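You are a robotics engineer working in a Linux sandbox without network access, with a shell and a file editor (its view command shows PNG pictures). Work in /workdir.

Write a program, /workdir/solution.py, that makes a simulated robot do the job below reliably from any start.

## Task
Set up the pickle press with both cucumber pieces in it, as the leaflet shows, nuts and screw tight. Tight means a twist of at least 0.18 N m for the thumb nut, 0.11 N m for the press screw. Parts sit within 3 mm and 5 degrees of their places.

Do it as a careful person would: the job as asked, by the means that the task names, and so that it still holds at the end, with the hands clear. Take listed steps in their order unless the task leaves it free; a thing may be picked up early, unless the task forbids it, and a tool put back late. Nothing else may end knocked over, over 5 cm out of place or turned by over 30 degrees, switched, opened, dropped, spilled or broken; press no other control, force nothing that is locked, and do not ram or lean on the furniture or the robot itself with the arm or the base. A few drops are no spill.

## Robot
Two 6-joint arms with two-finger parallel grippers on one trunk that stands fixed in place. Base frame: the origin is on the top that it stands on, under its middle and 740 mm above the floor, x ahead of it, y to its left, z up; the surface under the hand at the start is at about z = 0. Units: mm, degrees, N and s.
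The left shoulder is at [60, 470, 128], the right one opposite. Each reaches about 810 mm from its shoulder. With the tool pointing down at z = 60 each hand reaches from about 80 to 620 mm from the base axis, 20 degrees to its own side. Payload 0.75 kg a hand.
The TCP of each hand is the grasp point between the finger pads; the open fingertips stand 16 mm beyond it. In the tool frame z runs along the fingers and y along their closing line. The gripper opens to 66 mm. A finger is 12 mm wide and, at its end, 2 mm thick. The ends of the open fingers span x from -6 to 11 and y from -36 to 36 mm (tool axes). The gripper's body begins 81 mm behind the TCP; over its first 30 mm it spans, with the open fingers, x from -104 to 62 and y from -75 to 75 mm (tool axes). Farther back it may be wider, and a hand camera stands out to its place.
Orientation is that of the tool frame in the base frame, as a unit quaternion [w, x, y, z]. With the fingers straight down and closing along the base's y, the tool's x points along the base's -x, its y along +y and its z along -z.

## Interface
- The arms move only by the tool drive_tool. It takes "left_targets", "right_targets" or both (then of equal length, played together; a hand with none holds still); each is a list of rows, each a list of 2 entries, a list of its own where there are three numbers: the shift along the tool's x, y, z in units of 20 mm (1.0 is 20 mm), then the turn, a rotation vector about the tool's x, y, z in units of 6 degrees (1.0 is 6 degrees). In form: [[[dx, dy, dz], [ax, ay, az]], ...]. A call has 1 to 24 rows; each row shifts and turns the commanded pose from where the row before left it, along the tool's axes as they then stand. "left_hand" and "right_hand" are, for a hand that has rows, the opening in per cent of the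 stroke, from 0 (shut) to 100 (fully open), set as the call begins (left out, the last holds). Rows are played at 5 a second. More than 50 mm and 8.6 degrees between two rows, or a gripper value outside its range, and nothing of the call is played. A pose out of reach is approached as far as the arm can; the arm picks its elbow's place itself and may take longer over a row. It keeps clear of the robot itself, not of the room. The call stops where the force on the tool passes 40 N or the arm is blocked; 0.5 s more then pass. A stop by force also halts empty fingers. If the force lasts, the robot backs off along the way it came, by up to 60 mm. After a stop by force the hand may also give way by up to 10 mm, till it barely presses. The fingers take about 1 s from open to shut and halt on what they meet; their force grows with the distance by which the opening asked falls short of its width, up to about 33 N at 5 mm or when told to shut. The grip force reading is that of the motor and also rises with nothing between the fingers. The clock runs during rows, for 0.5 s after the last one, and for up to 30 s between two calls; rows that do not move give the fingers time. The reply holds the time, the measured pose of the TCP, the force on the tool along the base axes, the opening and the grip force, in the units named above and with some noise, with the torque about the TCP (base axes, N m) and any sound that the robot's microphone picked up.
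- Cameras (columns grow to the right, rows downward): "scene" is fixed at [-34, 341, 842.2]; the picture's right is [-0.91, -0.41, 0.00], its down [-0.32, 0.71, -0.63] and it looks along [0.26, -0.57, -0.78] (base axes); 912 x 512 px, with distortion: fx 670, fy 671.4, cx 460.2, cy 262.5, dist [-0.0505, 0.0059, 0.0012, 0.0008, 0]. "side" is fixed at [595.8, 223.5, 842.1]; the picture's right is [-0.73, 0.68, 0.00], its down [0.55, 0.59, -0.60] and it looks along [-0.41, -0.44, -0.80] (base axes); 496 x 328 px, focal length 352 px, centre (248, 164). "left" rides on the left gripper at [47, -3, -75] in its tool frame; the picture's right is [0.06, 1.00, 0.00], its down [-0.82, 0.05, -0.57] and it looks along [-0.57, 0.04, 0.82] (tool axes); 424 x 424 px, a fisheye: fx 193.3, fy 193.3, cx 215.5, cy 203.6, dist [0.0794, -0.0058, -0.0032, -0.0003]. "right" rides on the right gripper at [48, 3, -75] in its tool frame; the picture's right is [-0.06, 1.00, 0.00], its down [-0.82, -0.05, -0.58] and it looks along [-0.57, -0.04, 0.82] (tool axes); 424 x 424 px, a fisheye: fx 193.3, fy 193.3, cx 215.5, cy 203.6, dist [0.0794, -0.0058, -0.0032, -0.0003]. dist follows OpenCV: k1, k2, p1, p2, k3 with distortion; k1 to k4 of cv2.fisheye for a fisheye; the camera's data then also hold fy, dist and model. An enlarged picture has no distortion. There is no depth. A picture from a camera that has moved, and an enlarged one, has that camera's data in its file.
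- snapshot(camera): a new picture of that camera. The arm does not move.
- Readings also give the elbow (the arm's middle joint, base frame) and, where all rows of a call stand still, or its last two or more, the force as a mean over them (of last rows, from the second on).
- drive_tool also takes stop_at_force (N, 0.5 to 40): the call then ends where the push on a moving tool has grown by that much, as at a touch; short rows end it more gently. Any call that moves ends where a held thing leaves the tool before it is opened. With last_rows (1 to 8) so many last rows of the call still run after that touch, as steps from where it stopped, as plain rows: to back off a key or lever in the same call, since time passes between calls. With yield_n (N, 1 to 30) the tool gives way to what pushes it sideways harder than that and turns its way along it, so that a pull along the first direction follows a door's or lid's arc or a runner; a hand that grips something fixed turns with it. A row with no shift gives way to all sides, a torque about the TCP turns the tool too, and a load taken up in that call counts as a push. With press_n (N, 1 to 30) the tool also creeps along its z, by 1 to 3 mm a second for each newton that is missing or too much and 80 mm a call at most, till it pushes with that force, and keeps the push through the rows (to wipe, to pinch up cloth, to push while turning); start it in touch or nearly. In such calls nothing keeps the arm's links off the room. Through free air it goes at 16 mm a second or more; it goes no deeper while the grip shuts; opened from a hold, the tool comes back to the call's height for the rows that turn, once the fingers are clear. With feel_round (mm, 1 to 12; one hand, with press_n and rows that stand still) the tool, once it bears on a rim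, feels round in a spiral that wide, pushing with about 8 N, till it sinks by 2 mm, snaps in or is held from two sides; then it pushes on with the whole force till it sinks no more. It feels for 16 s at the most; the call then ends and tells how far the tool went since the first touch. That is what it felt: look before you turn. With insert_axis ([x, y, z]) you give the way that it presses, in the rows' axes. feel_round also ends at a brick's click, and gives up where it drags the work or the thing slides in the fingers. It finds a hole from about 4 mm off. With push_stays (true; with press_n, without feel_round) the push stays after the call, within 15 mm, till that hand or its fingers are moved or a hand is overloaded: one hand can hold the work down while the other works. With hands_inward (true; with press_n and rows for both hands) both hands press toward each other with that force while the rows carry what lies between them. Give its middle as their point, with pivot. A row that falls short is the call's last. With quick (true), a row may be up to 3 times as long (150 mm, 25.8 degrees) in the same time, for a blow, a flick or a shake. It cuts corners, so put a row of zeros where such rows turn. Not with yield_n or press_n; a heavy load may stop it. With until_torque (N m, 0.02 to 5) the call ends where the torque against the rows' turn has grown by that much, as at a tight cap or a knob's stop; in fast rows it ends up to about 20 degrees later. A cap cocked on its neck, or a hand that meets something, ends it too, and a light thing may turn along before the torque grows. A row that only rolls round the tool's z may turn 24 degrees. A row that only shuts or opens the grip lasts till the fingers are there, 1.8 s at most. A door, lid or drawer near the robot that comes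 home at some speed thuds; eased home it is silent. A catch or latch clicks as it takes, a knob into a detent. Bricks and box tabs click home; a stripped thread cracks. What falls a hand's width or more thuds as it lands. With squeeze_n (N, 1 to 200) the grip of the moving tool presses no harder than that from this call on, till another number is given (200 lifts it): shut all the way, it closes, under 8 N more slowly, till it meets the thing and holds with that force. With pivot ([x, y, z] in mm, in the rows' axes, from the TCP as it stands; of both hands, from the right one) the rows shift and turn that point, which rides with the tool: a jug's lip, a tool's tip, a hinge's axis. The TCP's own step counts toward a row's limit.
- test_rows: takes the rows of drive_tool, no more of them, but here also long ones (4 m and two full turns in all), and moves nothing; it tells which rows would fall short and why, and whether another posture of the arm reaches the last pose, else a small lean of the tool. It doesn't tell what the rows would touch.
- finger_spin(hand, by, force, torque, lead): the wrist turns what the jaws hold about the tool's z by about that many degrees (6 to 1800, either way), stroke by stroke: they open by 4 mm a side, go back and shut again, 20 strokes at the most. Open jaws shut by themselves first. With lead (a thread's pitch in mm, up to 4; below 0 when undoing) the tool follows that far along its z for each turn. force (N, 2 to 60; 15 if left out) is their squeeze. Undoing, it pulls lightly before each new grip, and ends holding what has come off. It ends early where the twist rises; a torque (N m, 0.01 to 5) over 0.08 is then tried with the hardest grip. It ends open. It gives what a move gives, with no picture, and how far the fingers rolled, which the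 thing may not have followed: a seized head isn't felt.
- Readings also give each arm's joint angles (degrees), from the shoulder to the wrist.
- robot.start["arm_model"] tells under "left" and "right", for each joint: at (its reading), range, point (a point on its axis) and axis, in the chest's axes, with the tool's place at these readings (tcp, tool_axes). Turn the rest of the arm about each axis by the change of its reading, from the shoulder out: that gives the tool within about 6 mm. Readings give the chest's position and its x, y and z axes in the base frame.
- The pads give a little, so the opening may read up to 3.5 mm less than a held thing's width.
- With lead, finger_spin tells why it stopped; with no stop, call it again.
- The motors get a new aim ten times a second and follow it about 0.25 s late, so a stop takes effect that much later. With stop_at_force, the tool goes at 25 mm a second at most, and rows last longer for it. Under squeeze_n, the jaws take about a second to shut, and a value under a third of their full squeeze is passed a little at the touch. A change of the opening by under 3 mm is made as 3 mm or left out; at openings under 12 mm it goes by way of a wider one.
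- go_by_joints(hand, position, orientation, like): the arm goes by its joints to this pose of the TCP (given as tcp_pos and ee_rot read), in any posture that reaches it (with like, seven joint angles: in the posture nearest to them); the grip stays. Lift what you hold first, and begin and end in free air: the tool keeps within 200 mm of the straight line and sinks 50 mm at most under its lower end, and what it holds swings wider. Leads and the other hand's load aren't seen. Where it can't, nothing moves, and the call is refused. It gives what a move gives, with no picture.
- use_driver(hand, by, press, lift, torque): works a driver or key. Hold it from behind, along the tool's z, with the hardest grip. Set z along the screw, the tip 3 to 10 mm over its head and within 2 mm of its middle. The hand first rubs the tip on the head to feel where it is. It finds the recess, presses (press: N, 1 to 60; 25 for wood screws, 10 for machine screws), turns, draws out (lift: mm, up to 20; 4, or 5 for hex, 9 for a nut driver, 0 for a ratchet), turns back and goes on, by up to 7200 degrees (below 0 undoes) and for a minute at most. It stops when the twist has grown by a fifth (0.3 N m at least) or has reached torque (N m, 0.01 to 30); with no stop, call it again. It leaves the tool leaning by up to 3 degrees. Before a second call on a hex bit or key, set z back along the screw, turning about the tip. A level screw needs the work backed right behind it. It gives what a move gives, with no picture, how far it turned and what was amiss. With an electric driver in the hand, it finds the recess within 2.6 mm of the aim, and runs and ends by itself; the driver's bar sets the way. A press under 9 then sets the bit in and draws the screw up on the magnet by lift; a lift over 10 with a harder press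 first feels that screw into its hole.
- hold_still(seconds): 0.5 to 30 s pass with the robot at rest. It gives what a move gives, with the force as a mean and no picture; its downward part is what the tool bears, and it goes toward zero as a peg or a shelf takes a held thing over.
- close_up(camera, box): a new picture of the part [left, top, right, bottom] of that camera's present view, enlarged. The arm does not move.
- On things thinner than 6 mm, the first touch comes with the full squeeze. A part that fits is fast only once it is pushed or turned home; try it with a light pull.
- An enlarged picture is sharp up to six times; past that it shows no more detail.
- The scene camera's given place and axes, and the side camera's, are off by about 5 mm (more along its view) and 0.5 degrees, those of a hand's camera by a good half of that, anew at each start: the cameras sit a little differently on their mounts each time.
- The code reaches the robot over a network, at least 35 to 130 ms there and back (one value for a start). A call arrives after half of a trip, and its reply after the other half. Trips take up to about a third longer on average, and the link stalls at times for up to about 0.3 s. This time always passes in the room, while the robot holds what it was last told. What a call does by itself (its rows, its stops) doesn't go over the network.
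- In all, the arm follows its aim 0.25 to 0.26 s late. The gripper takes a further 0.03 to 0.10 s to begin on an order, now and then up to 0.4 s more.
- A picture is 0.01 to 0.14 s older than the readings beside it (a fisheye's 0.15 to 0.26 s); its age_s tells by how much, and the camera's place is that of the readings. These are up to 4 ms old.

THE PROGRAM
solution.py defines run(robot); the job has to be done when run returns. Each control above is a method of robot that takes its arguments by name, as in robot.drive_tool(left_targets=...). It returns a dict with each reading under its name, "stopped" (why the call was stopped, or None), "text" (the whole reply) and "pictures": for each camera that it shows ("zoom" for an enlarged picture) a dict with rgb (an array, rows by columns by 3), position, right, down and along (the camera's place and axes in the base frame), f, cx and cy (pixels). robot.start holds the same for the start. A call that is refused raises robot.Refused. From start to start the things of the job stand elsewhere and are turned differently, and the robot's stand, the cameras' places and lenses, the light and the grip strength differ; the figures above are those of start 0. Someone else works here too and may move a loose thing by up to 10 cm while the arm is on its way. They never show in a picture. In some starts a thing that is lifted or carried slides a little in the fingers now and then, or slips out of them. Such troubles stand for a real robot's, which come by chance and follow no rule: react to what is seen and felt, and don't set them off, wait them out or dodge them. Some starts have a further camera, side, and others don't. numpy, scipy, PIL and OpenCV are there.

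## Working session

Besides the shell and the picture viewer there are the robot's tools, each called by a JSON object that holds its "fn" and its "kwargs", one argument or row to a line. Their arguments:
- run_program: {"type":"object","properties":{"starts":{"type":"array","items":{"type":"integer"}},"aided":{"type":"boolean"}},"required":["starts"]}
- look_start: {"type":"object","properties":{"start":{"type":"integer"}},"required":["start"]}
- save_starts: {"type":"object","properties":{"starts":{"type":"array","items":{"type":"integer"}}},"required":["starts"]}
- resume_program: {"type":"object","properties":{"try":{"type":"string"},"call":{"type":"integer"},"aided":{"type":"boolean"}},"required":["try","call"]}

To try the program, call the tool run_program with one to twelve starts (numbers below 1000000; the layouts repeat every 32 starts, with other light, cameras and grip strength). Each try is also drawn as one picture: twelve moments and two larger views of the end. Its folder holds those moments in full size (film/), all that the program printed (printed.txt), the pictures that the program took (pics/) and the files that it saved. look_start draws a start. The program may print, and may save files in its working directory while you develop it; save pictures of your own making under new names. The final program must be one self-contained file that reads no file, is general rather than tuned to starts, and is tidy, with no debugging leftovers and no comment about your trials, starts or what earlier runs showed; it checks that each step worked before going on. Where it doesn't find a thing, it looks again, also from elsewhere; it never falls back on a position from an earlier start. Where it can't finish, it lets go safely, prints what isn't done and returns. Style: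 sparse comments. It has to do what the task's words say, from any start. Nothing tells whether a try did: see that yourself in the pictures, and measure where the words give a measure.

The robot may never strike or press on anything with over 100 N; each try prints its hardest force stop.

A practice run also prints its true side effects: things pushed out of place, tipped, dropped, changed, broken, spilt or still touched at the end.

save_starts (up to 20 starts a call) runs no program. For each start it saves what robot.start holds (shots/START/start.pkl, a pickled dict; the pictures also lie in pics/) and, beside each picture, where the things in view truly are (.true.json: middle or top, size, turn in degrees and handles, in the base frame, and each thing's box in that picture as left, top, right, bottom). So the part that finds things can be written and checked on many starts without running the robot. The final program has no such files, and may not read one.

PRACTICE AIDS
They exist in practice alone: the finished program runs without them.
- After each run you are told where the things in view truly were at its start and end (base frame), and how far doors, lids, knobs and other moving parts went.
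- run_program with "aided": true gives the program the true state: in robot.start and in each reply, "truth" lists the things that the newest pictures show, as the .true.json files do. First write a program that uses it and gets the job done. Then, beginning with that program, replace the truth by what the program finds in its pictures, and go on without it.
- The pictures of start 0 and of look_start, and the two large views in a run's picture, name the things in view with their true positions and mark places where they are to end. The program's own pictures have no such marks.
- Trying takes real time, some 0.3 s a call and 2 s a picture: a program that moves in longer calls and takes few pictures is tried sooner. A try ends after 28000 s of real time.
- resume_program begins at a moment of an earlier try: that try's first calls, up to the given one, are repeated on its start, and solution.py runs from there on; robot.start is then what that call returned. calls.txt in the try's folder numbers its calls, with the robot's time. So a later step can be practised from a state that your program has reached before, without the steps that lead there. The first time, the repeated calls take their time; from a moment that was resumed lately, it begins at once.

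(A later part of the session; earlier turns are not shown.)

```bash
cd /workdir && cat src/90_steps.py && cat dev/trial.py dev/hooks.py dev/build.py
```

```text
# ---------------------------------------------------------------- the leaflet's steps

BED_Z, LID_Z = DISH_FLOOR + CUCUMBER_R, DISH_FLOOR + 2 * CUCUMBER_R
BEDDED, ROLLED = vec(8, 8, 0.1, 0.1, 0.1, 4), vec(8, 8, 3, 4, 4, 8)


class Job(Turner):
    def one(self, kind):
        return self.room.all(kind)[0]

    def built(self, kind):
        return [t for t in self.placed if t.kind == kind]

    def easiest(self, T, poses, opening, skip):
        """Of poses (cost, pose in the frame T), the easiest one and the arm for it, which is given the room."""
        cost, arm, G = min(((cost + awkwardness(arm, T @ G, opening, skip), arm, G)
                            for arm in self.arms for cost, G in poses), key=lambda o: o[0])
        if cost == np.inf:
            raise Failed(f"no hand can get at the {skip[0].kind}")
        self.use(arm)
        return arm, G

    def seat_dish(self):
        dish = self.one("dish")

        def put(arm, grip, place):
            self.build_in(arm, grip, place, 25, SEAT_TOP - SEAT_Z, FAIR * (0.9, 0.9, 1, 1, 1, 0.6), 8)
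            self.let_go(arm, grip.width, 18)
            off = self.check(arm, dish, place)
            return norm(off[:2]) < 2.8 and off[2] < 3 and norm(off[3:]) < 2.5

        self.bring(dish, lambda: halves(self.room.frame.T @ shift(z=SEAT_Z)), put)

    def in_dish(self, piece):
        x, y, z = apply(inv(self.one("dish").T), piece.p)
        return abs(x) < 20 and abs(y) < 30 and z < BED_Z + 5

    def side(self, piece):
        return np.copysign(1, apply(inv(self.one("dish").T), piece.p)[1])

    def lies_flat(self, arm, piece):
        """Tells whether a piece lies on the dish's floor; that is tried first, or its image in the wall may mislead."""
        side, views = self.side(piece), self.look_back(arm, piece)
        before, dish = piece.T, self.one("dish").T
        beds = [(dish @ shift(0, y * side, BED_Z) @ turn(y=90), BEDDED, 8) for y in (22, 12, 2)]
        if not (self.refit(views, piece, beds) and piece.support > 0.62):
            sunk = shift(z=dish[2, 3] + BED_Z - before[2, 3]) @ before
            if not self.refit(views, piece, [(sunk, ROLLED, 8), (before, ASKEW, 12)]):
                self.search(piece, arm)
        return self.in_dish(piece)

    def make_room(self, piece):
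        """Closed fingers roll a piece from the middle of the dish to its wall, or they would dig into it with the next."""
        dish = self.one("dish")
        for _ in range(4):
            (x, y, _), side = apply(inv(dish.T), piece.p), self.side(piece)
            if abs(y) > 14:
                return
            poses = [(cost, pinch(x, y - 22 * side, DISH_FLOOR + 18, flip, lean)) for flip in (0, 180) for lean, cost in LEANS]
            arm, G = self.easiest(dish.T, poses, 0, [piece, dish])
            arm.travel(arm.within_reach(dish.T @ shift(z=HOVER) @ G), OPEN, still=4)
            self.follow_frame([arm.look()])
            arm.go(dish.T @ shift(z=38) @ G, opening=0, still=5)
            arm.settle(dish.T @ shift(z=35) @ G, FAIR * 1.6)
            arm.go(dish.T @ G, dish.T @ shift(y=27 * side - y) @ G, pace=6, learn=False)
            arm.lift(HOVER, learn=False)
            piece.T = pose(dish.T[:3, 1] * (22 * side - y)) @ piece.T
            self.lies_flat(arm, piece)
        raise Failed("the first cucumber piece leaves no room for the second")

    def load_cucumbers(self):
        dish, pieces = self.one("dish"), self.room.all("cucumber")

        def goals():
            sides = [-self.side(t) for t in self.built("cucumber")] or [-1, 1]
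            return [dish.T @ shift(0, 17 * s, BED_Z + 4) @ turn(x=s * roll) @ turn(z=flip) @ turn(y=90)
                    for s in sides for roll in (10, 24, 38) for flip in (0, 180)]

        def put(arm, grip, place):
            piece = arm.held
            self.build_in(arm, grip, place, 62, 46, FAIR * 1.6, 14)
            y = apply(inv(dish.T), piece.p)[1]
            arm.go(pose(dish.T[:3, 1] * (np.copysign(21, y) - y)) @ arm.T, learn=False)
            self.let_go(arm, grip.width, 5)
            well = self.lies_flat(arm, piece)
            self.placed = [t for t in self.placed if t not in pieces or self.lies_flat(arm, t)]
            return well

        for piece in pieces * 2:
            if piece not in self.placed:
                for first in self.built("cucumber"):
                    self.make_room(first)
                self.bring(piece, goals, put, self.in_dish)
        if len(self.built("cucumber")) < len(pieces):
            raise Failed("the cucumber pieces do not stay in the dish")

    def lay_lid(self):
        dish, lid = self.one("dish"), self.one("lid")
        self.guide = dish

        def put(arm, grip, place):
            self.build_in(arm, grip, place, 35, 17, FAIR, 6, 25)
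            arm.settle(shift(*between(lid.T, self.room.frame.T @ place)[:2]) @ arm.T, FINE)
            self.let_go(arm, grip.width)
            off = self.check(arm, lid, place)
            return norm(off[:2]) < 2.2 and off[2] < 4 and norm(off[3:]) < 5

        self.bring(lid, lambda: halves(dish.T @ shift(z=LID_Z)), put)

    def fit_yoke(self):
        yoke, self.guide = self.one("yoke"), None

        def put(arm, grip, place):
            self.build_in(arm, grip, place, 55, STUD_TOP - SHOULDER_Z, FINE * (1.2, 1.2, 1, 0.7, 0.7, 0.17), 12)
            self.let_go(arm, grip.width)
            off = self.check(arm, yoke, place)
            return norm(off[:2]) < 3 and off[2] < 3 and norm(off[3:]) < 3

        self.bring(yoke, lambda: halves(self.room.frame.T @ shift(z=SHOULDER_Z)), put)

    def tighten_nuts(self):
        frame = self.room.frame
        for nut in self.room.all("nut"):
            def goals():
                sides = [-np.copysign(1, apply(inv(frame.T), t.p)[0]) for t in self.built("nut")] or [-1, 1]
                return [frame.T @ flat(POST_X * s, 0, NUT_START, yaw) for s in sides for yaw in range(0, 360, 45)]

            def put(arm, grip, place):
                self.build_in(arm, grip, place, 30, STUD_TOP - NUT_START, FINE * 1.2, 4.5, 20)
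                return self.fasten(arm, nut, place)

            self.bring(nut, goals, put)

    def tighten_screw(self):
        screw, yoke = self.one("screw"), self.one("yoke")
        self.guide = yoke

        def put(arm, grip, place):
            self.build_in(arm, grip, place, 20, 4.5, FINE * (1.2, 1.2, 1, 2, 2, 2), 2.5)
            return self.fasten(arm, screw, place)

        self.bring(screw, lambda: [yoke.T @ flat(0, 0, SCREW_START - SHOULDER_Z, yaw) for yaw in range(0, 360, 15)], put)

    def lid_astray(self, arm):
        """How far the lid lies from the middle of the dish or of the frame, whichever is more."""
        frame, dish, lid = self.room.frame, self.one("dish"), self.one("lid")
        self.use(arm)
        for yaw in (0, 60, -60, 0):
            T = arm.vantage(lid.p, 170, yaw)
            if T is not None:
                arm.travel(T, OPEN, still=4)
                views = self.close_look(arm, dish)
                if not self.follow_frame(views[:1]):
                    self.find_frame(arm)
                elif self.refit(views, dish, [(dish.T, SEATED, 4)]):
                    spots = (0, 0), (2, 2), (2, -2), (-2, 2), (-2, -2)
                    if self.refit(views, lid, [(dish.T @ shift(x, y, LID_Z), SEATED, 3) for x, y in spots]):
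                        return max(apart(lid.T, dish.T), apart(lid.T, frame.T))
        raise Failed("the lid could not be seen under the yoke")

    def draw_lid(self):
        """The fingertips, astride the yoke, bear on the lid and draw it to the middle."""
        dish, lid = self.one("dish"), self.one("lid")
        poses = [(cost, pinch(x, 0, 8, flip, lean)) for x in (-42, -34, 34, 42) for flip in (0, 180) for lean, cost in LEANS]
        arm, G = self.easiest(lid.T, poses, 54, [lid])
        arm.travel(arm.within_reach(lid.T @ shift(z=HOVER + 15) @ G), 54, still=4)
        self.follow_frame([arm.look()])
        T, way = lid.T @ G, ((dish.p + self.room.frame.p) / 2 - lid.p) * (1, 1, 0)
        arm.go(shift(z=8) @ T, pace=15)
        arm.settle(shift(z=4) @ T, FAIR)
        arm.slide(T, way)
        arm.lift(HOVER + 15, pace=15, learn=False)
        lid.T = pose(way) @ lid.T

    def centre_lid(self):
        """The lid may have rolled aside on the cucumbers; then the screw is eased to set it right."""
        screw, self.guide = self.one("screw"), None
        arm = self.nearer(screw)
        for tries in itertools.count():
            if self.lid_astray(arm) < 1.9 + 0.25 * tries:
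                return
            if tries == 3:
                raise Failed("the lid stays off the middle")
            self.ease(arm, screw)
            with contextlib.suppress(Failed):
                for _ in range(4):
                    if self.lid_astray(arm) < 1.5:
                        break
                    self.draw_lid()
            if not self.fasten(arm, screw, inv(self.room.frame.T) @ screw.T):
                raise Failed("the screw has come off its thread")

    def slide_back(self):
        """The strokes may have walked the press away; then a hand takes it by the yoke and slides it home."""
        yoke = self.one("yoke")
        for tries in itertools.count():
            way = pose((self.room.home - self.room.frame.p) * (1, 1, 0))
            if norm(way[:2, 3]) < 30:
                return
            if tries == 3:
                raise Failed("the press stays out of its place")
            arm, G = self.easiest(yoke.T, [(grip.cost, grip.G) for grip in grips_of(yoke)], 56, [yoke])
            arm.travel(arm.within_reach(yoke.T @ G @ shift(z=-HOVER - 15)), OPEN, still=4)
            self.follow_frame([arm.look()])
            if arm.go(yoke.T @ G, pace=15, opening=56):
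                arm.settle(yoke.T @ G, ROUGH, 3)
                arm.fingers(0, squeeze_n=200)
                arm.go(way @ arm.T, pace=6, learn=False)
                self.move_frame(way)
            self.let_go(arm, 0, 20)
            self.look_back(arm, yoke)

    def clear_hands(self):
        for arm in self.arms:
            self.park(arm)

    def abandon(self):
        """Puts down what a hand still holds and takes the hands away."""
        for arm in self.arms:
            try:
                if arm.held:
                    self.put_down(arm, arm.grip)
                arm.held = None
                arm.fingers(OPEN)
                arm.go(arm.within_reach(arm.T @ shift(z=-30)), learn=False)
                self.park(arm)
            except (Failed, Retry, self.robot.Refused) as error:
                print(f"The {arm.name} hand could not be taken away: {error}.")


def run(robot):
    job = Job(robot)
    steps = [("find the parts", job.survey), ("seat the dish", job.seat_dish), ("lay in the cucumbers", job.load_cucumbers),
             ("lay on the lid", job.lay_lid), ("fit the yoke", job.fit_yoke), ("tighten the nuts", job.tighten_nuts),
             ("tighten the press screw", job.tighten_screw), ("centre the lid", job.centre_lid),
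             ("slide the press home", job.slide_back), ("take the hands away", job.clear_hands)]
    for done, (_, step) in enumerate(steps):
        try:
            step()
        except Exception as error:
            print(f"Stopped: {error}. Not done: {', '.join(name for name, _ in steps[done:])}.")
            job.abandon()
            return
    print("The pickle press is set up.")
STEPS=['survey','seat_dish','load_cucumbers','lay_lid','fit_yoke','tighten_nuts','tighten_screw','centre_lid','slide_back']
def run(robot):
    """DEV = [last step] or [last step, run to resume, checkpoint]; last step 'x' runs dev/x.py"""
    t0=time.time(); robot=Tape(robot); steps=STEPS[:STEPS.index(DEV[0])+1] if DEV and DEV[0]!='x' else STEPS
    if len(DEV)>3:
        def far(o):
            st=pickle.load(open(f'/workdir/runs/{o[0]}/ck_{o[1]}.pkl','rb'))['arms']
            return sum(norm(vec(*d['reply'][d['name']+'_tcp_pos'])-robot.start[d['name']+'_tcp_pos']) for d in st)
        DEV[1:]=min(zip(DEV[1::2],DEV[2::2]),key=far); log('resumed',DEV); steps=STEPS[:min(7,STEPS.index(DEV[2])+2)] if DEV[0]=='survey' else steps
    if len(DEV)>1: job=restore(robot,f'/workdir/runs/{DEV[1]}/ck_{DEV[2]}.pkl'); steps=steps[STEPS.index(DEV[2])+1:]
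    else: job=Job(robot)
    try:
        if DEV and DEV[0]=='x': exec(compile(open('/workdir/dev/x.py').read(),'x','exec'),dict(globals(),job=job,robot=robot)); steps=[]
        for name in steps:
            getattr(job,name)()
            if name=='survey':
                for a in job.arms: log(a.name,a.rig.x)
                for t in job.room.parts: log(_p(t),round(float(t.score),2))
            checkpoint(job,name)
        for a in job.arms: job.park(a)
    except Exception: log(traceback.format_exc())
    log('wall',round(time.time()-t0))
# development only: logging, recording, checkpoints
import pickle, sys, time, traceback, copyreg, types
np.set_printoptions(precision=2,suppress=True,linewidth=200)
_log=open('log.txt','w'); _T=[0.0]; _TR=[]
def log(*a): print(f'[{_T[0]:6.1f}]',*a,file=_log,flush=True)
class Tape:
    def __init__(s,robot): s.r=robot; s.start=robot.start; s.Refused=robot.Refused; s.n=0; s.f=open('tape.pkl','wb'); s.put('start',{},robot.start)
    def put(s,name,k,r):
        r=dict(r); r['pictures']={c:dict(p,rgb=cv2.imencode('.png',np.asarray(p['rgb']))[1]) for c,p in (r.get('pictures') or {}).items()}
        pickle.dump((name,k,r),s.f); s.f.flush()
    def __getattr__(s,name):
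        if name.startswith('__'): raise AttributeError(name)
        def call(**k):
            try: r=getattr(s.r,name)(**k)
            except s.Refused as e: log('REFUSED',name,e); s.put(name,k,dict(refused=str(e))); raise
            s.n+=1; _T[0]=r.get('time',_T[0]) or _T[0]; s.put(name,k,r)
            if r.get('truth'): _TR[:]=r['truth'] if isinstance(r['truth'],list) else r['truth']['things']
            if r.get('stopped'): log('STOPPED',name,r['stopped'])
            odd=[l for l in r['text'].splitlines() if not l.startswith(('left_','right_','chest','time','hardest press','stops so far','stopped in','left joints allow','right joints allow'))]
            if odd and name not in('snapshot','close_up'): log('  >',name,s.n,'|',' / '.join(odd))
            return r
        return call
Arm.force=property(lambda s:vec(*s.reply[s.name+'_force']))
_fr=open('friction.txt','w')
_play=Arm.play
def play(s,legs,*a,**k):
    q0=s.q; r=_play(s,legs,*a,**k)
    print(s.name,int(k.get('learn',True) and r and s.aim_known),int(bool(s.held)),*np.r_[q0,legs[-1][-1],s.aim,s.q,s.way,s.force].round(3),file=_fr,flush=True)
    return r
Arm.play=play
_settle=Arm.settle
def settle(s,T,tol,*a,**k):
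    tip=k.get('tip',vec(0,0,16)); e=s.miss(T,tip)[0]; n=s.robot.n; r=_settle(s,T,tol,*a,**k)
    if s.robot.n>n: log('  settle',e[:3],'->',s.miss(T,tip)[0],s.robot.n-n,r)
    return r
Arm.settle=settle
def wrap(cls,name,say):
    f=getattr(cls,name) if cls else globals()[name]
    def g(*a,**k):
        try: r=f(*a,**k)
        except Exception as e: log('!!',name,type(e).__name__,e,traceback.extract_tb(e.__traceback__)[-1].lineno); raise
        m=say(r,*a,**k)
        if m is not None: log(m)
        return r
    if cls: setattr(cls,name,staticmethod(g) if isinstance(cls.__dict__.get(name),staticmethod) else g)
    else: globals()[name]=g
def _p(t): return f"{t.kind} {t.p} h{heading(t.T[:3,2 if t.kind in('cucumber','screw') else 0]):.1f} t{tilt(t.T):.1f} s{t.support:.2f}/{t.seen}"+_tr(t)
def _tr(t):
    c=[x for x in _TR if t.kind in x['name'] and (t.kind!='screw' or 'stand' not in x['name'])]
    if not c: return ''
    x=min(c,key=lambda x:norm(x['centre']-t.p)); return f" TRUE {x['centre']} {x.get('yaw')} {x.get('tilt','')}"
wrap(None,'plan',lambda m,arms,room,t,*a:f'PLAN {t.kind} {t.p} {m.arm.name} final={m.final} cost {m.cost:.1f} lean {180-tilt(t.T@m.grip.G):.0f} G {m.grip.G[:3,3]} goal {m.goal[:3,3]} tilt {tilt(t.T):.0f}>{tilt(m.goal):.0f}' if m.arm else 'PLAN none')
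wrap(Handler,'drag',lambda r,s,t:f'  DRAG #{s.robot.n} {_p(t)}')
wrap(Handler,'refit',lambda r,s,v,t,*a,**k:f'  refit #{s.robot.n} {r} {_p(t)}')
wrap(Handler,'spot',lambda r,s,t,*a:f'  spot #{s.robot.n} {r} {_p(t)}')
wrap(Handler,'pick',lambda r,s,arm,t,g:f'  picked #{s.robot.n} w {arm.width} off {between(inv(g.G),inv(arm.grasp))}')
wrap(Handler,'inspect',lambda r,s,arm,g:f'  inspect #{s.robot.n} w {arm.width} off {between(inv(g.G),inv(arm.grasp))} {_p(arm.held)}')
wrap(Handler,'lower',lambda r,s,arm,goal,*a,**k:f'  lower #{s.robot.n} {between(goal,arm.held.T)} F {arm.force}')
wrap(Job,'lies_flat',lambda r,s,arm,t:f'  lies_flat #{s.robot.n} {r} {apply(inv(s.one("dish").T),t.p)}')
wrap(Job,'lid_astray',lambda r,s,arm:f'  ASTRAY #{s.robot.n} {r:.2f} dish {apply(inv(s.room.frame.T),s.one("dish").p)} lid {apply(inv(s.room.frame.T),s.one("lid").p)} yaw {(between(s.room.frame.T,s.one("lid").T)[5]+90)%180-90:.1f}')
_dip=Arm.dip
def dip(s,T,tip):
    if sys._getframe(1).f_code.co_name=='slide': log('    dip from',apply(s.T,tip),'to',apply(T,tip),'F',s.force)
    return _dip(s,T,tip)
Arm.dip=dip
wrap(Arm,'slide',lambda r,s,T,way:f'  SLIDE #{s.robot.n} {s.name} way {way} at {apply(s.T,(0,0,16))} F {s.force} lean {180-tilt(T):.0f}')
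wrap(Handler,'check',lambda r,s,*a,**k:f'  check #{s.robot.n} {r}')
def checkpoint(job,name):
    pickle.dump({a.name:a.rig.x for a in job.arms},open('rigs.pkl','wb'))
    parts=job.room.parts; job.arms[0].drive([STILL])
    st=dict(parts=[dict(vars(t)) for t in parts],placed=[parts.index(t) for t in job.placed],n=job.robot.n,
        arms=[{k:(dict(vars(v)) if k=='rig' else parts.index(v) if k=='held' and v else v) for k,v in vars(a).items() if k not in('robot','room','grip')} for a in job.arms])
    pickle.dump(st,open(f'ck_{name}.pkl','wb')); log('== checkpoint',name,'call',job.robot.n)
def restore(robot,path):
    st=pickle.load(open(path,'rb')); _T[0]=robot.start['time']; new=lambda c,d:(lambda o:(vars(o).update(d),o)[1])(c.__new__(c))
    job=Job.__new__(Job); job.robot=robot; job.room=room=Room(); job.views=[]; job.guide=None; room.parts=[new(Thing,dict(d,solids=SOLIDS[d['kind']])) for d in st['parts']]; room.frame=room.all('frame')[0]; room.home=room.frame.p.copy()
    job.placed=[room.parts[i] for i in st['placed']]; job.arms=[]; robot.n=st['n']
    for d in st['arms']:
        a=new(Arm,dict(d,failures=[])); a.rig=new(Rig,d['rig']); a.robot=robot; a.room=room; job.arms.append(a)
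        if a.held is not None: a.held=room.parts[a.held]
    pickle.dump({a.name:a.rig.x for a in job.arms},open('rigs.pkl','wb')); open('base.txt','w').write(f'{DEV[1]} {robot.n}')
    return job
wrap(Arm,'sink',lambda r,s,T,tip=vec(0,0,16),*a:f'  sink {r} {s.miss(T,tip)[0][:3]} F {s.force}')
wrap(Handler,'witness',lambda r,s,arm,v:f'  witness #{s.robot.n} off {between(inv(arm.grip.G),inv(arm.grasp))} {_p(arm.held)}')
wrap(Turner,'tighten',lambda r,s,arm,t:f'  TIGHTEN #{arm.robot.n} {r} q5 {arm.q[5]:.0f} M {arm.twist} lag {arm.aim[5]-arm.q[5]:.2f} w {arm.width}')
wrap(Turner,'stroke',lambda r,s,arm,t:f'  stroke {r} {arm.T[:3,3]} q5 {arm.q[5]:.0f} M {arm.twist} w {arm.width} F {arm.force}')
wrap(Turner,'straddle',lambda r,s,arm,t:f'  STRADDLE #{s.robot.n} {r} {t.kind} {apply(inv(s.room.frame.T),t.p)} frame s{s.room.frame.support:.2f}/{s.room.frame.seen}')
wrap(Handler,'find_frame',lambda r,s,arm:f'  FIND_FRAME #{s.robot.n} {_p(s.room.frame)}')
exec(compile(open('/workdir/dev/trial.py').read(),'trial','exec'))
import glob,sys
s=''.join(open(f).read() for f in sorted(glob.glob('/workdir/src/*.py')))
if len(sys.argv)<2 or sys.argv[1]!='final':
    s+='\n\nDEV = %r\nexec(compile(open("/workdir/dev/hooks.py").read(), "hooks", "exec"))\n'%(sys.argv[1:],)
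compile(s,'solution.py','exec'); open('/workdir/solution.py','w').write(s); print(len(s.splitlines()),'lines')
```

```bash
cd /workdir && cat src/50_arm.py && cat src/70_plan.py
```

```text
# ---------------------------------------------------------------- the room

class Room:
    """What is known to stand round the robot."""

    def __init__(self):
        self.parts, self.hands, self.frame, self.home = [], [], None, None
        self.fixtures = [Thing("trunk", pose(), solids=[(104, 104, 52, 0, 70, 0, 0), (64, 64, 32, 0, 900, 0, 0)])] + [
            Thing("mount", shift(60, y, 0), solids=[(216, 212, 85, 0, 93, 0, 0), (140, 140, 70, 0, 160, 0, 0),
                                                    (110, 90, 5, 0, 80, -110, 0)]) for y in (-470, 470)]

    def all(self, kind):
        return [t for t in self.parts if t.kind == kind]

    def without(self, *things):
        return [t for t in self.parts if t not in things]

    def edge(self):
        """The room is known to be free only a little beyond the parts and the right arm's mount."""
        return min([t.p[1] for t in self.parts] + [-470]) - 92

    def gaps(self, balls, skip=()):
        """For each obstacle, how far each set of balls keeps from it; the last is the leaflet's possible place."""
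        P, r = balls[..., :3], balls[..., 3]
        x, y, z = np.moveaxis(P, -1, 0)
        gaps = [t.distance(P) for t in self.without(*skip) + self.hands + self.fixtures]
        gaps.append(y - self.edge())
        fx, fy = self.frame.p[:2] if self.frame else (np.inf, 0)
        gaps.append(np.maximum.reduce([(fx + 88 - x) * 0.89 + z * 0.45, np.abs(y - fy) - 300, z - 270]))
        return np.minimum((np.array(gaps) - r).min(-1), 1e3)


# ---------------------------------------------------------------- moving an arm

STILL = [[0, 0, 0], [0, 0, 0]]
OPEN = 66.0
# By how much a joint's aim has to lead it, going backward and forward; its growth with reach; how far it may vary.
LAG = np.array([(-0.17, -2.22, -0.6, 0, -0.2, 0), (0.14, -0.2, 0.15, 0, -0.2, 0)])
LAG_REACH = np.array([(0, -2.1, 0, 0, 0, 0), (0, -1.1, 0, 0, 0, 0)])
LAG_RANGE = vec(0.25, 0.7, 0.8, 0.3, 0.6, 0.2)
WRIST = np.arange(6) > 2  # these joints stick and slip by coarse steps
ROUGH, FAIR, FINE = vec(2, 2, 3, 2, 2, 2), vec(0.8, 0.8, 1.5, 1, 1, 1), vec(0.4, 0.4, 1.5, 1, 1, 2)


class Arm:
    """One arm. Its joints lag behind their aim by friction and sag, which are learned as it goes."""

    def __init__(self, robot, name, room):
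        self.robot, self.name, self.room = robot, name, room
        self.side = 1 if name == "left" else -1
        self.shoulder = vec(60, 470 * self.side, 128)
        self.held = self.grip = self.grasp = self.gain = None
        self.read(robot.start)
        self.rig = Rig(self.shoulder, inv(chain(self.shoulder, self.q)[0]) @ camera_pose(robot.start["pictures"][name]))
        self.aim, self.aim_known = self.q.copy(), False
        self.lag, self.way, self.failures = LAG.copy(), np.zeros(6), []

    def read(self, reply):
        self.reply, self.width = reply, float(reply[self.name + "_gripper_width"])
        self.twist = reply[self.name + "_ft_torque"][2]
        q = np.delete(reply[self.name + "_joint angles"], 2) * vec(-self.side, 1, 1, -self.side, 1, -self.side)
        tcp = pose(reply[self.name + "_tcp_pos"], Rotation.from_quat(np.roll(reply[self.name + "_ee_rot"], -1)).as_matrix())
        J = twists(self.shoulder, q)
        self.q = q + np.linalg.solve(J.T @ J + np.eye(6), J.T @ between(chain(self.shoulder, q)[0], tcp))
        if self.held:
            self.held.T = self.T @ inv(self.grasp)

    @property
    def T(self):
        return self.rig.tool(self.q)

    def reaches(self, T, margin=0.0):
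        q = self.rig.solve(T)
        return bool(np.all((q > Q_LOW + margin) & (q < Q_HIGH - margin))) and self.elbow_room(q) > 0

    def elbow_room(self, q):
        """How far the top of the upper arm, which swings back for near poses, keeps from the room's edge."""
        return self.shoulder[1] + UPPER * np.sin(np.radians(q[1])) * np.sin(np.radians(q[0])) - 32 - self.room.edge()

    def balls(self, q, load):
        """The hand with its load and the forearm, as balls."""
        T, _, points = chain(self.shoulder, q + self.rig.offsets(q))
        centres = np.vstack([apply(T, load[:, :3]), np.linspace(points[3], points[2], 5)[1:]])
        return np.column_stack([centres, np.r_[load[:, 3], 28, 28, 28, 35]])

    def load(self, width):
        if not self.held:
            return hand_balls(width)
        skin = apply(inv(self.grasp), self.held.skin())
        return np.vstack([hand_balls(width), np.column_stack([skin, np.zeros(len(skin))])])

    def drive(self, rows, opening=None, **options):
        """Tells whether all the rows were played."""
        if opening is not None:
            options[self.name + "_hand"] = float(np.clip(100 * opening / OPEN, 0, 100))
        for first in range(0, len(rows), 24):
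            self.read(self.robot.drive_tool(**{self.name + "_targets": rows[first:first + 24]}, **options))
            if self.reply["stopped"] or "out of reach" in self.reply["text"]:
                self.forget_aim()
                return False
        return True

    def lags(self, q):
        return self.lag + LAG_REACH * self.rig.levers(q)[0]

    def forget_aim(self):
        self.aim, self.aim_known, self.way = self.q + self.lags(self.q).mean(0), False, np.zeros(6)

    def regain_aim(self):
        """In free air: gives the arm an absolute aim again."""
        if not self.aim_known:
            aim = self.q + self.lags(self.q).mean(0)
            T = chain(self.shoulder, aim)[0]
            try:
                reply = self.robot.go_by_joints(
                    hand=self.name, position=T[:3, 3].tolist(), like=list(self.reply[self.name + "_joint angles"]),
                    orientation=np.roll(Rotation.from_matrix(T[:3, :3]).as_quat(), 1).tolist())
            except self.robot.Refused:
                return
            self.aim, self.aim_known = aim, True
            self.read(reply)

    def rows_along(self, aims, pace):
        """Rows that take the aim through these joint angles, at no more than pace mm a row."""
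        dense = [self.aim]
        for q in aims:
            dense += list(np.linspace(dense[-1], q, 2 + int(np.abs(q - dense[-1]).max() / 3))[1:])
        poses = [chain(self.shoulder, q)[0] for q in dense]
        steps = np.array([between(A, B) for A, B in zip(poses, poses[1:])])
        cost = np.max([norm(steps[:, :3], axis=1) / pace, norm(steps[:, 3:], axis=1) / 7.5,
                       np.abs(np.diff(dense, axis=0)).max(1) / 9], axis=0)
        total = np.r_[0, np.cumsum(cost + 1e-9)]
        rows, A = [], poses[0]
        for s in np.linspace(0, total[-1], 2 + int(total[-1]))[1:]:
            B = chain(self.shoulder, np.array([np.interp(s, total, column) for column in np.transpose(dense)]))[0]
            step, A = inv(A) @ B, B
            rows.append([(step[:3, 3] / 20).tolist(), (rotvec(step) / 6).tolist()])
        self.aim = dense[-1]
        return rows

    def leading_rows(self, legs, pace):
        """Rows that take the joints through the legs' angles; also which joints they use, and where these end."""
        at, used, rows = self.q.copy(), WRIST.copy(), []
        for leg in legs:
            aims = []
            for q in leg:
                moves = np.abs(q - at) > 0.02
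                self.way[moves], at[moves] = np.sign(q - at)[moves], q[moves]
                used |= moves
                aims.append(np.where(used, at + np.choose(self.way > 0, self.lags(at)), self.aim))
            rows += self.rows_along(aims, pace) + [STILL]
        return rows, used, at

    def resting_rows(self, press=0.0, pull=(0, 0, 0)):
        """Rows that aim at the middle of the friction, or beside it by pull; the shoulder bears down by press."""
        self.way = np.zeros(6)
        lead = self.lags(self.q).mean(0)[:3] + (0, press, 0) + inv(twists(self.shoulder, self.q)[:3, :3]) @ pull
        return self.rows_along([np.r_[self.q[:3] + lead, self.aim[3:]]], 40)

    def rolling_rows(self, by, pace=23.5):
        count = 1 + int(abs(by) / pace)
        self.aim = self.aim + vec(0, 0, 0, 0, 0, by)
        return [[[0, 0, 0], [0, 0, by / count / 6]]] * count

    def play(self, legs, pace=40, still=2, learn=True, **options):
        rows, used, at = self.leading_rows(legs, pace)
        if not self.drive(rows + [STILL] * (still - 1), **options):
            return False
        if learn and self.aim_known:
            share = np.where(WRIST, 0.25, 0.8 * used * np.array([self.way < 0, self.way > 0]))
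            self.lag = np.clip(self.lag + share * (at - self.q), LAG - LAG_RANGE, LAG + LAG_RANGE)
        return True

    def line(self, A, B):
        steps = 1 + int(max(norm(between(A, B)[:3]) / 8, norm(between(A, B)[3:]) / 4))
        return [self.rig.solve(self.within_reach(blend(A, B, s))) for s in np.linspace(0, 1, steps + 1)[1:]]

    def within_reach(self, T, bend=Q_LOW[2]):
        """T, moved toward the shoulder or away from it, and leaned, as far as the arm needs."""
        inward = np.r_[unit((self.shoulder - T[:3, 3] + HAND * T[:3, 2])[:2]), 0]
        for _ in range(200):
            q = self.rig.solve(T)
            if q[2] <= bend or self.elbow_room(q) <= 0:
                T = shift(*inward * (1.5 if q[2] <= bend else -3)) @ T
            elif q[4] > Q_HIGH[4]:
                T = nudge(T, np.r_[0, 0, 0, -0.5 * chain(self.shoulder, q)[1][4]])
            else:
                break
        return T

    def leaning(self, T):
        """T, leaned about the TCP as far as the arm needs to reach it with ease."""
        axis = np.cross(unit((T[:3, 3] - self.shoulder) * (1, 1, 0)), (0, 0, 1))
        poses = [nudge(T, np.r_[0, 0, 0, axis * lean]) for lean in sorted(range(-30, 31, 3), key=abs)]
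        return next((P for P in poses if self.reaches(P, 8)), self.within_reach(T))

    def go(self, *poses, **options):
        return self.play([self.line(A, B) for A, B in zip((self.T,) + poses, poses)], **options)

    def miss(self, T, tip):
        """The twist that is lacking to T, and the twist that each joint gives, both at a point of the tool."""
        J, lever = twists(self.shoulder, self.q), self.T[:3, :3] @ tip
        J[:3] += np.radians(np.cross(J[3:].T, lever)).T
        return between(self.T @ pose(tip), T @ pose(tip)), J

    def settle(self, T, tolerance, rounds=6, tip=vec(0, 0, 16)):
        """Small moves, each by those joints that promise the least error, until the tool is at T."""
        for left in range(rounds, -1, -1):
            error, J = self.miss(T, tip)
            error, J, options = error / tolerance, J / tolerance[:, None], []
            if np.abs(error).max() < 1 or not left:
                return bool(np.abs(error).max() < 1)
            for use in itertools.product((0, 1), repeat=6):
                K = J * use
                dq = np.linalg.solve(K.T @ K + 1e-3 * np.eye(6), K.T @ error)
                jitter = np.where(WRIST, 0.15, 0.04 + 0.08 * np.ptp(LAG, axis=0) * (dq * self.way < 0))
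                options.append((norm(error - K @ dq) ** 2 + norm(K * jitter) ** 2, dq))
            if not self.play([[self.q + min(options[1:], key=lambda o: o[0])[1]]]):
                return False

    def dip(self, T, tip):
        """The leg of a short move of a point of the tool to its place in T, with the wrist held still."""
        error, J = self.miss(T, tip)
        step = np.r_[np.linalg.solve(J[:3, :3], error[:3]), 0, 0, 0]
        return [self.q + step * share for share in (0.5, 1)]

    def sink(self, T, tip=vec(0, 0, 16), near=2.5):
        """Goes down to T, pushing harder while it stays short; tells whether it got there."""
        for more in (0, 3, 7):
            if -self.miss(T, tip)[0][2] < near or not self.play([self.dip(shift(z=-more) @ T, tip)], pace=5, learn=False):
                break
        return -self.miss(T, tip)[0][2] < near

    def slide(self, T, way, tip=vec(0, 0, 16)):
        """Bears down on what lies under the fingertips in T, and takes it a short way along."""
        T, lead = shift(z=T[2, 3] - self.T[2, 3]) @ self.T, vec(0, 0, -4)
        for _ in range(6):
            self.play([self.dip(pose(lead) @ T, tip)], pace=5, learn=False)
            lacking = self.miss(pose(way) @ T, tip)[0][:2]
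            if norm(lacking) < 0.5:
                return
            lead[:2] += 0.7 * lacking

    def rolled(self, T):
        """T, turned about its z to where the last joint stands now."""
        return T @ turn(z=self.q[5] - self.rig.solve(T)[5])

    def route(self, T, width):
        """The lowest way up, over and down to T that keeps clear of everything, or else the clearest."""
        here, load, best = self.T, self.load(width), None
        for z, lean in itertools.product(np.arange(min(max(here[2, 3], T[2, 3]), 260), 345, 20), (False, True)):
            raised = [shift(z=max(0, z - P[2, 3])) @ P for P in (here, T)]
            A, B = (self.leaning(P) if lean else self.within_reach(P, Q_LOW[2] + 10) for P in raised)
            if lean and np.allclose([A, B], raised):
                continue
            a, b = self.rig.solve(A), self.rig.solve(B)
            over = list(np.linspace(a, b, 2 + int(np.abs(b - a).max() / 3)))[1:]
            legs = [self.line(here, A)] * int(norm(between(here, A)) > 3) + [over]
            legs += [self.line(B, T)] * int(norm(between(B, T)) > 0.01)
            lack = self.tightness([self.q] + [q for leg in legs for q in leg], load)
            if best is None or lack < best[0] - 1:
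                best = lack, legs
            if lack < 1:
                break
        return best[1]

    def tightness(self, path, load):
        """How much clearance a path lacks; right at its ends it may be as near to things as the ends are."""
        balls = np.array([self.balls(q, load) for q in path])
        gaps = np.vstack([self.room.gaps(balls, [self.held]), (balls[..., 2] - balls[..., 3]).min(1)])
        xy = np.array([self.rig.tool(q)[:2, 3] for q in path])
        need = np.minimum(*(gaps[:, [end]] - 3 + norm(xy - xy[end], axis=1) / 2 for end in (0, -1)))
        limits = 10 * np.max(path[1:] - Q_HIGH), -5 - min(map(self.elbow_room, path))
        return np.maximum(0, np.r_[(np.minimum(need, 24) - gaps).max(1), limits]).sum()

    def travel(self, T, opening=None, still=2):
        """Goes to T through free air, more slowly after a stop; it ends early where it loses its load."""
        width = self.width
        for pace in (32 if self.held else 45, 20, 12):
            self.regain_aim()
            if self.play(self.route(T, max(self.width, opening or 0)), pace, still, opening=opening):
                return
            if self.held and self.width < width / 2:
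                return
            self.lift(30, pace=15, learn=False)
        raise Failed(f"the {self.name} arm is held up on its way")

    def lift(self, height, **options):
        return self.go(shift(z=height) @ self.T, **options)

    def fingers(self, opening, **options):
        self.drive([STILL] * 2, opening, **options)

    def look(self):
        view = View(self.robot.snapshot(camera=self.name)["pictures"][self.name], self.rig, self.q, self.width)
        self.gain = view.gain
        return view

    def magnify(self, view, points):
        """An enlarged picture of that part of the view which holds the points."""
        uv = np.clip(view.project(points), 0, view.size - 1)
        half = np.clip(np.ptp(uv, axis=0).max() / 2 + 8, 36, 150)
        middle = np.clip((uv.min(0) + uv.max(0)) / 2, half, view.size - 1 - half)
        reply = self.robot.close_up(camera=self.name, box=[int(v) for v in np.r_[middle - half, middle + half]])
        return View(reply["pictures"]["zoom"], self.rig, self.q, self.width, self.gain)

    def vantage(self, point, distance, yaw=0.0, sway=0.0, slant=0.0, offset=35.0):
        """A clear pose with the point in the open part of the picture; the tool leans if it has to."""
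        outward, load = heading(point - self.shoulder), self.load(OPEN)
        for lean, extra, more in itertools.product(sorted(range(-35, 50, 7), key=abs), (0, 40, 80), (0, 30, -30)):
            R = turn(z=outward) @ turn(y=-slant - lean) @ turn(x=sway) @ turn(z=yaw + more) @ DOWN
            T = pose(point) @ R @ shift(-offset, 0, -distance - extra)
            if self.reaches(T, 8) and self.room.gaps(self.balls(self.rig.solve(T), load), [self.held]).min() > 15:
                return T
        return None


# ---------------------------------------------------------------- choosing grips

HOVER = 50.0
COMFORT = {"cucumber": 3, "screw": 25}  # the room that the hand likes to have round it at the part's goal
LEANS = ((0, 0), (16, 4), (-16, 4), (28, 8), (-28, 8))
TIPPING = ((40, -50, 0), (-50, 40, 12), (0, 0, 25), (20, 20, 30), (-20, -20, 30))  # first lean, last lean, cost

# G is the tool's pose in the part's frame; a grip that is not final serves only to move the part elsewhere.
Grip = namedtuple("Grip", "G opening width cost final")
Move = namedtuple("Move", "cost arm grip goal final")
NO_MOVE = Move(np.inf, None, None, None, False)


def pinch(x, y, z, yaw, lean):
    """The tool from above with its fingertips at this place, leaning about the closing line."""
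    return flat(x, y, z + 0.09 * abs(lean), yaw) @ DOWN @ shift(z=-4) @ turn(y=lean) @ shift(z=-12)


def unrolled(thing):
    """The pose of a cucumber or screw with its y axis level; a screw may also stand on its knob."""
    axis = thing.T[:3, 2]
    if thing.kind == "cucumber":
        return flat(*thing.p, heading(axis)) @ turn(y=tilt(thing.T))
    if thing.kind == "screw" and axis[2] < -0.8:
        return flat(*thing.p, heading(thing.p - (60, np.copysign(470, thing.p[1]), 0))) @ turn(x=180)
    if thing.kind == "screw":
        return flat(*thing.p, heading(-axis)) @ turn(y=-tilt(thing.T))
    return thing.T


def screw_grips():
    """A lying screw can be stood up only with the hand leaning over its knob and the camera on the side of its shaft."""
    grips = [Grip(pinch(0, 0, -5, yaw, 0) @ shift(-1.5), 60, 42, 6, True) for yaw in range(0, 360, 45)]
    for flip, roll in itertools.product((0, 180), (0, 20, -20)):
        def at(z, lean, back):
            return shift(z=z) @ turn(z=roll) @ turn(y=90 - lean) @ turn(z=flip) @ DOWN @ shift(-3, 0, -back)

        for (lean, cost), opening in itertools.product(LEANS, (52,) if roll else (60, 51)):
            final = flip == 180 and lean > 20
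            cost = cost * (not final) + (60 - opening) / 3 + abs(roll) / 3
            grips.append(Grip(at(0, lean, 9 if roll else 3), opening, 42, cost, final))
        grips += [Grip(at(-28, lean, 6), 26, 12, 4 + abs(roll) / 5 - lean / 4, False) for lean in (0, -20, -45)]
    return grips


def grips_of(thing):
    kind, rounds, grips = thing.kind, range(0, 360, 20), []
    if kind == "screw":
        return screw_grips()
    for lean, cost in LEANS + ((4, 2), (-4, 2)) * (kind == "nut"):
        if kind == "dish":
            walls = [(x, s * (DISH_W - DISH_WALL) / 2, 0, abs(x) / 10) for s in (-1, 1) for x in (-20, 0, 20)]
            walls += [(s * (DISH_L - DISH_WALL) / 2, 0, 90, 12) for s in (-1, 1)]
            grips += [Grip(pinch(x, y, DISH_H - 24, yaw + flip, lean), 26, DISH_WALL, cost + more, True)
                      for x, y, yaw, more in walls for flip in (0, 180)]
        elif kind == "cucumber":
            grips += [Grip(turn(y=-90) @ turn(x=roll) @ pinch(x, 0, -7, flip, lean), opening, 30,
                           cost + abs(x) / 6 + abs(roll) / 5 + (48 - opening) / 3, True)
                      for x in (0, -25, 25) for flip in (0, 180) for roll, opening in ((0, 48), (0, 38), (15, 40), (-15, 40))]
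        elif kind == "yoke":
            grips += [Grip(turn(z=flip) @ pinch(x, 0, 3, 0, lean), 52, 34, cost + abs(x - 20) / 8, True)
                      for x in (-45, -20, 0, 20, 45) for flip in (0, 180)]
        else:
            grips += [Grip(pinch(0, 0, 12 if kind == "lid" else 5, yaw, lean) @ shift(-2), 46, 28, cost,
                           kind == "lid" or abs(lean) < 5) for yaw in rounds]
    return grips


def awkwardness(arm, T, opening, skip, comfort=12.0):
    """What speaks against a pose of the hand; infinite if it cannot be taken."""
    if not arm.reaches(T) or not arm.reaches(shift(z=6) @ T):
        return np.inf
    q = arm.rig.solve(T)
    balls = arm.balls(q, hand_balls(opening))
    body = balls[balls[:, 3] > 0]
    if tilt(T) < 160:
        balls = np.vstack([balls, body - np.r_[HOVER * T[:3, 2], 0]])
    gaps = arm.room.gaps(balls, skip)
    tight = min(gaps[:-1].min(), (body[:, 2] - body[:, 3]).min() - 6)
    if tight < 0.5:
        return np.inf
    limits = np.minimum(q - Q_LOW, Q_HIGH - q)
    return (18 * max(0, 1 - tight / comfort) ** 2 + max(0, 15 - gaps[-1]) / 4 + np.maximum(0, 12 - limits).sum() / 3
            + max(0, 15 - arm.elbow_room(q)) / 4 + abs(q[5]) / 90 + 10 * sum(norm(between(T, F)) < 14 for F in arm.failures))


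def free_spots(room, thing):
    """Places on the table where the thing has room, the best first."""
    skin, spots = thing.skin(), []
    base = {"cucumber": shift(z=CUCUMBER_R) @ turn(y=90), "screw": shift(z=21) @ turn(y=-90)}.get(thing.kind, pose())
    turned = [turn(z=yaw) @ base for yaw in ((0,) if thing.kind == "nut" else range(0, 360, 30))]
    balls = np.array([np.column_stack([apply(T, skin), np.zeros(len(skin))]) for T in turned])
    for x, y in itertools.product(range(130, 450, 25), range(-400, 260, 25)):
        for T, gap in zip(turned, room.gaps(balls + (x, y, 0, 0), [thing]).min(0)):
            if gap > 9:
                spots.append((max(0, 40 - gap) / 3 + norm(thing.p[:2] - (x, y)) / 150, shift(x, y) @ T))
    return sorted(spots, key=lambda s: s[0])


def tipping(arms, room, nut):
    """A quarter turn of an overturned nut toward upright, or a move to where there is room for that."""
    flipped, spots, moves = tilt(nut.T) > 135, free_spots(room, nut), []
    middle = apply(nut.T, (0, 0, 6 if flipped else 10))
    yaws = range(0, 360, 20) if flipped else heading(nut.T[:3, 2]) + vec(0, 180)

    def hand(x, y, z, yaw, lean):
        return flat(x, y, z, yaw) @ DOWN @ turn(y=lean) @ shift(-3.5, 0, -12)

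    for arm in arms:
        near = [(cost, *T[:2, 3]) for cost, T in spots if 250 < norm(T[:2, 3] - arm.shoulder[:2]) < 580][:20]
        ends = [(cost + sum(awkwardness(arm, hand(x, y, 10, way, lean), 46, [nut], 30) for lean in TIPPING[0][:2]), x, y, way)
                for cost, x, y in near for way in range(0, 360, 30)]
        for (cost, x, y, way), yaw, (first, last, more) in itertools.product(sorted(ends)[:1], yaws, TIPPING):
            G = inv(nut.T) @ hand(*middle, yaw, first)
            goal = hand(x, y, 0, way, last) @ inv(G)
            if tilt(goal) < tilt(nut.T) + 45:
                goal = shift(z=-apply(goal, nut.skin())[:, 2].min()) @ goal
                start = more + awkwardness(arm, nut.T @ G, 46, [nut], 30)
                moves.append(Move(start + cost, arm, Grip(G, 46, 28, 0, False), goal, False))
    return min(moves, key=lambda m: m.cost, default=NO_MOVE)


def plan(arms, room, thing, goals):
    """The next move of a part: straight to one of its goals, or to a spot from where that can be done."""
    if thing.kind in ("nut", "yoke") and tilt(thing.T) > 45:
        return tipping(arms, room, thing) if thing.kind == "nut" else NO_MOVE
    thing.T = unrolled(thing)
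    skip, comfort = room.all(thing.kind) if thing.kind == "cucumber" else [thing], COMFORT.get(thing.kind, 12)
    starts, ends, moves = [], [], []
    for arm, grip in itertools.product(arms, grips_of(thing)):
        start = grip.cost + awkwardness(arm, thing.T @ grip.G, grip.opening, [thing])
        costs = [awkwardness(arm, goal @ grip.G, grip.width + 4, skip, comfort) for goal in goals if grip.final] or [np.inf]
        starts.append((start, arm, grip))
        ends.append((min(costs) + grip.cost, arm, grip))
        moves.append(Move(start + min(costs), arm, grip, goals[np.argmin(costs)], True))
    best = min(moves, key=lambda m: m.cost)
    starts, ends = (sorted((o for o in options if o[0] < np.inf), key=lambda o: o[0])[:40] for options in (starts, ends))

    def cheapest(options, spot):
        found = np.inf, None, None
        for cost, arm, grip in options:
            if cost < found[0] and norm(spot[:2, 3] - arm.shoulder[:2]) < 680:
                found = min(found, (cost + awkwardness(arm, spot @ grip.G, grip.opening, [thing]), arm, grip),
                            key=lambda o: o[0])
        return found

    if starts and ends and best.cost > 18 + ends[0][0]:
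        tried = 0
        for cost, spot in free_spots(room, thing):
            if tried > 40 or 14 + cost + starts[0][0] + ends[0][0] > best.cost:
                break
            second = cheapest(ends, spot)[0]
            first, arm, grip = cheapest(starts, spot) if second < np.inf else (np.inf, None, None)
            tried += first < np.inf
            best = min(best, Move(14 + cost + first + second, arm, grip, spot, False), key=lambda m: m.cost)
    return best


def dragging(arms, room, thing):
    """An arm, its pose with the fingertips on top of a part that is hemmed in, and the shift that frees the part most."""
    skin = apply(thing.T, thing.skin())
    balls, top = np.column_stack([skin, np.zeros(len(skin))]), skin[:, 2].max()

    def freedom(way):
        gaps = room.gaps(balls + np.outer((0, 0.15, 0.4, 0.7, 1), np.r_[way, 0])[:, None], [thing]).min(0)
        return min(gaps[-1], 30) + 5 * min(0, gaps.min() - gaps[0])

    ways = [apply(turn(z=a), (length, 0, 0)) for length in (25, 45) for a in range(0, 360, 15)]
    if thing.kind == "yoke" and tilt(thing.T) > 45:
        ways = [thing.T[:3, 2] * (length, length, 0) for length in (-36, 36)]
    way = max(ways, key=freedom)
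    poses = [flat(*skin.mean(0)[:2], top, yaw) @ DOWN @ shift(-4, 0, -16) for yaw in range(0, 360, 15)]
    cost, arm, T = min(((awkwardness(arm, T, 20, [thing]) + awkwardness(arm, pose(way) @ T, 20, [thing]), arm, T)
                        for arm in arms for T in poses), key=lambda o: o[0])
    if cost == np.inf:
        raise Failed(f"no hand can get at the {thing.kind}")
    return arm, inv(thing.T) @ T, pose(way)
```

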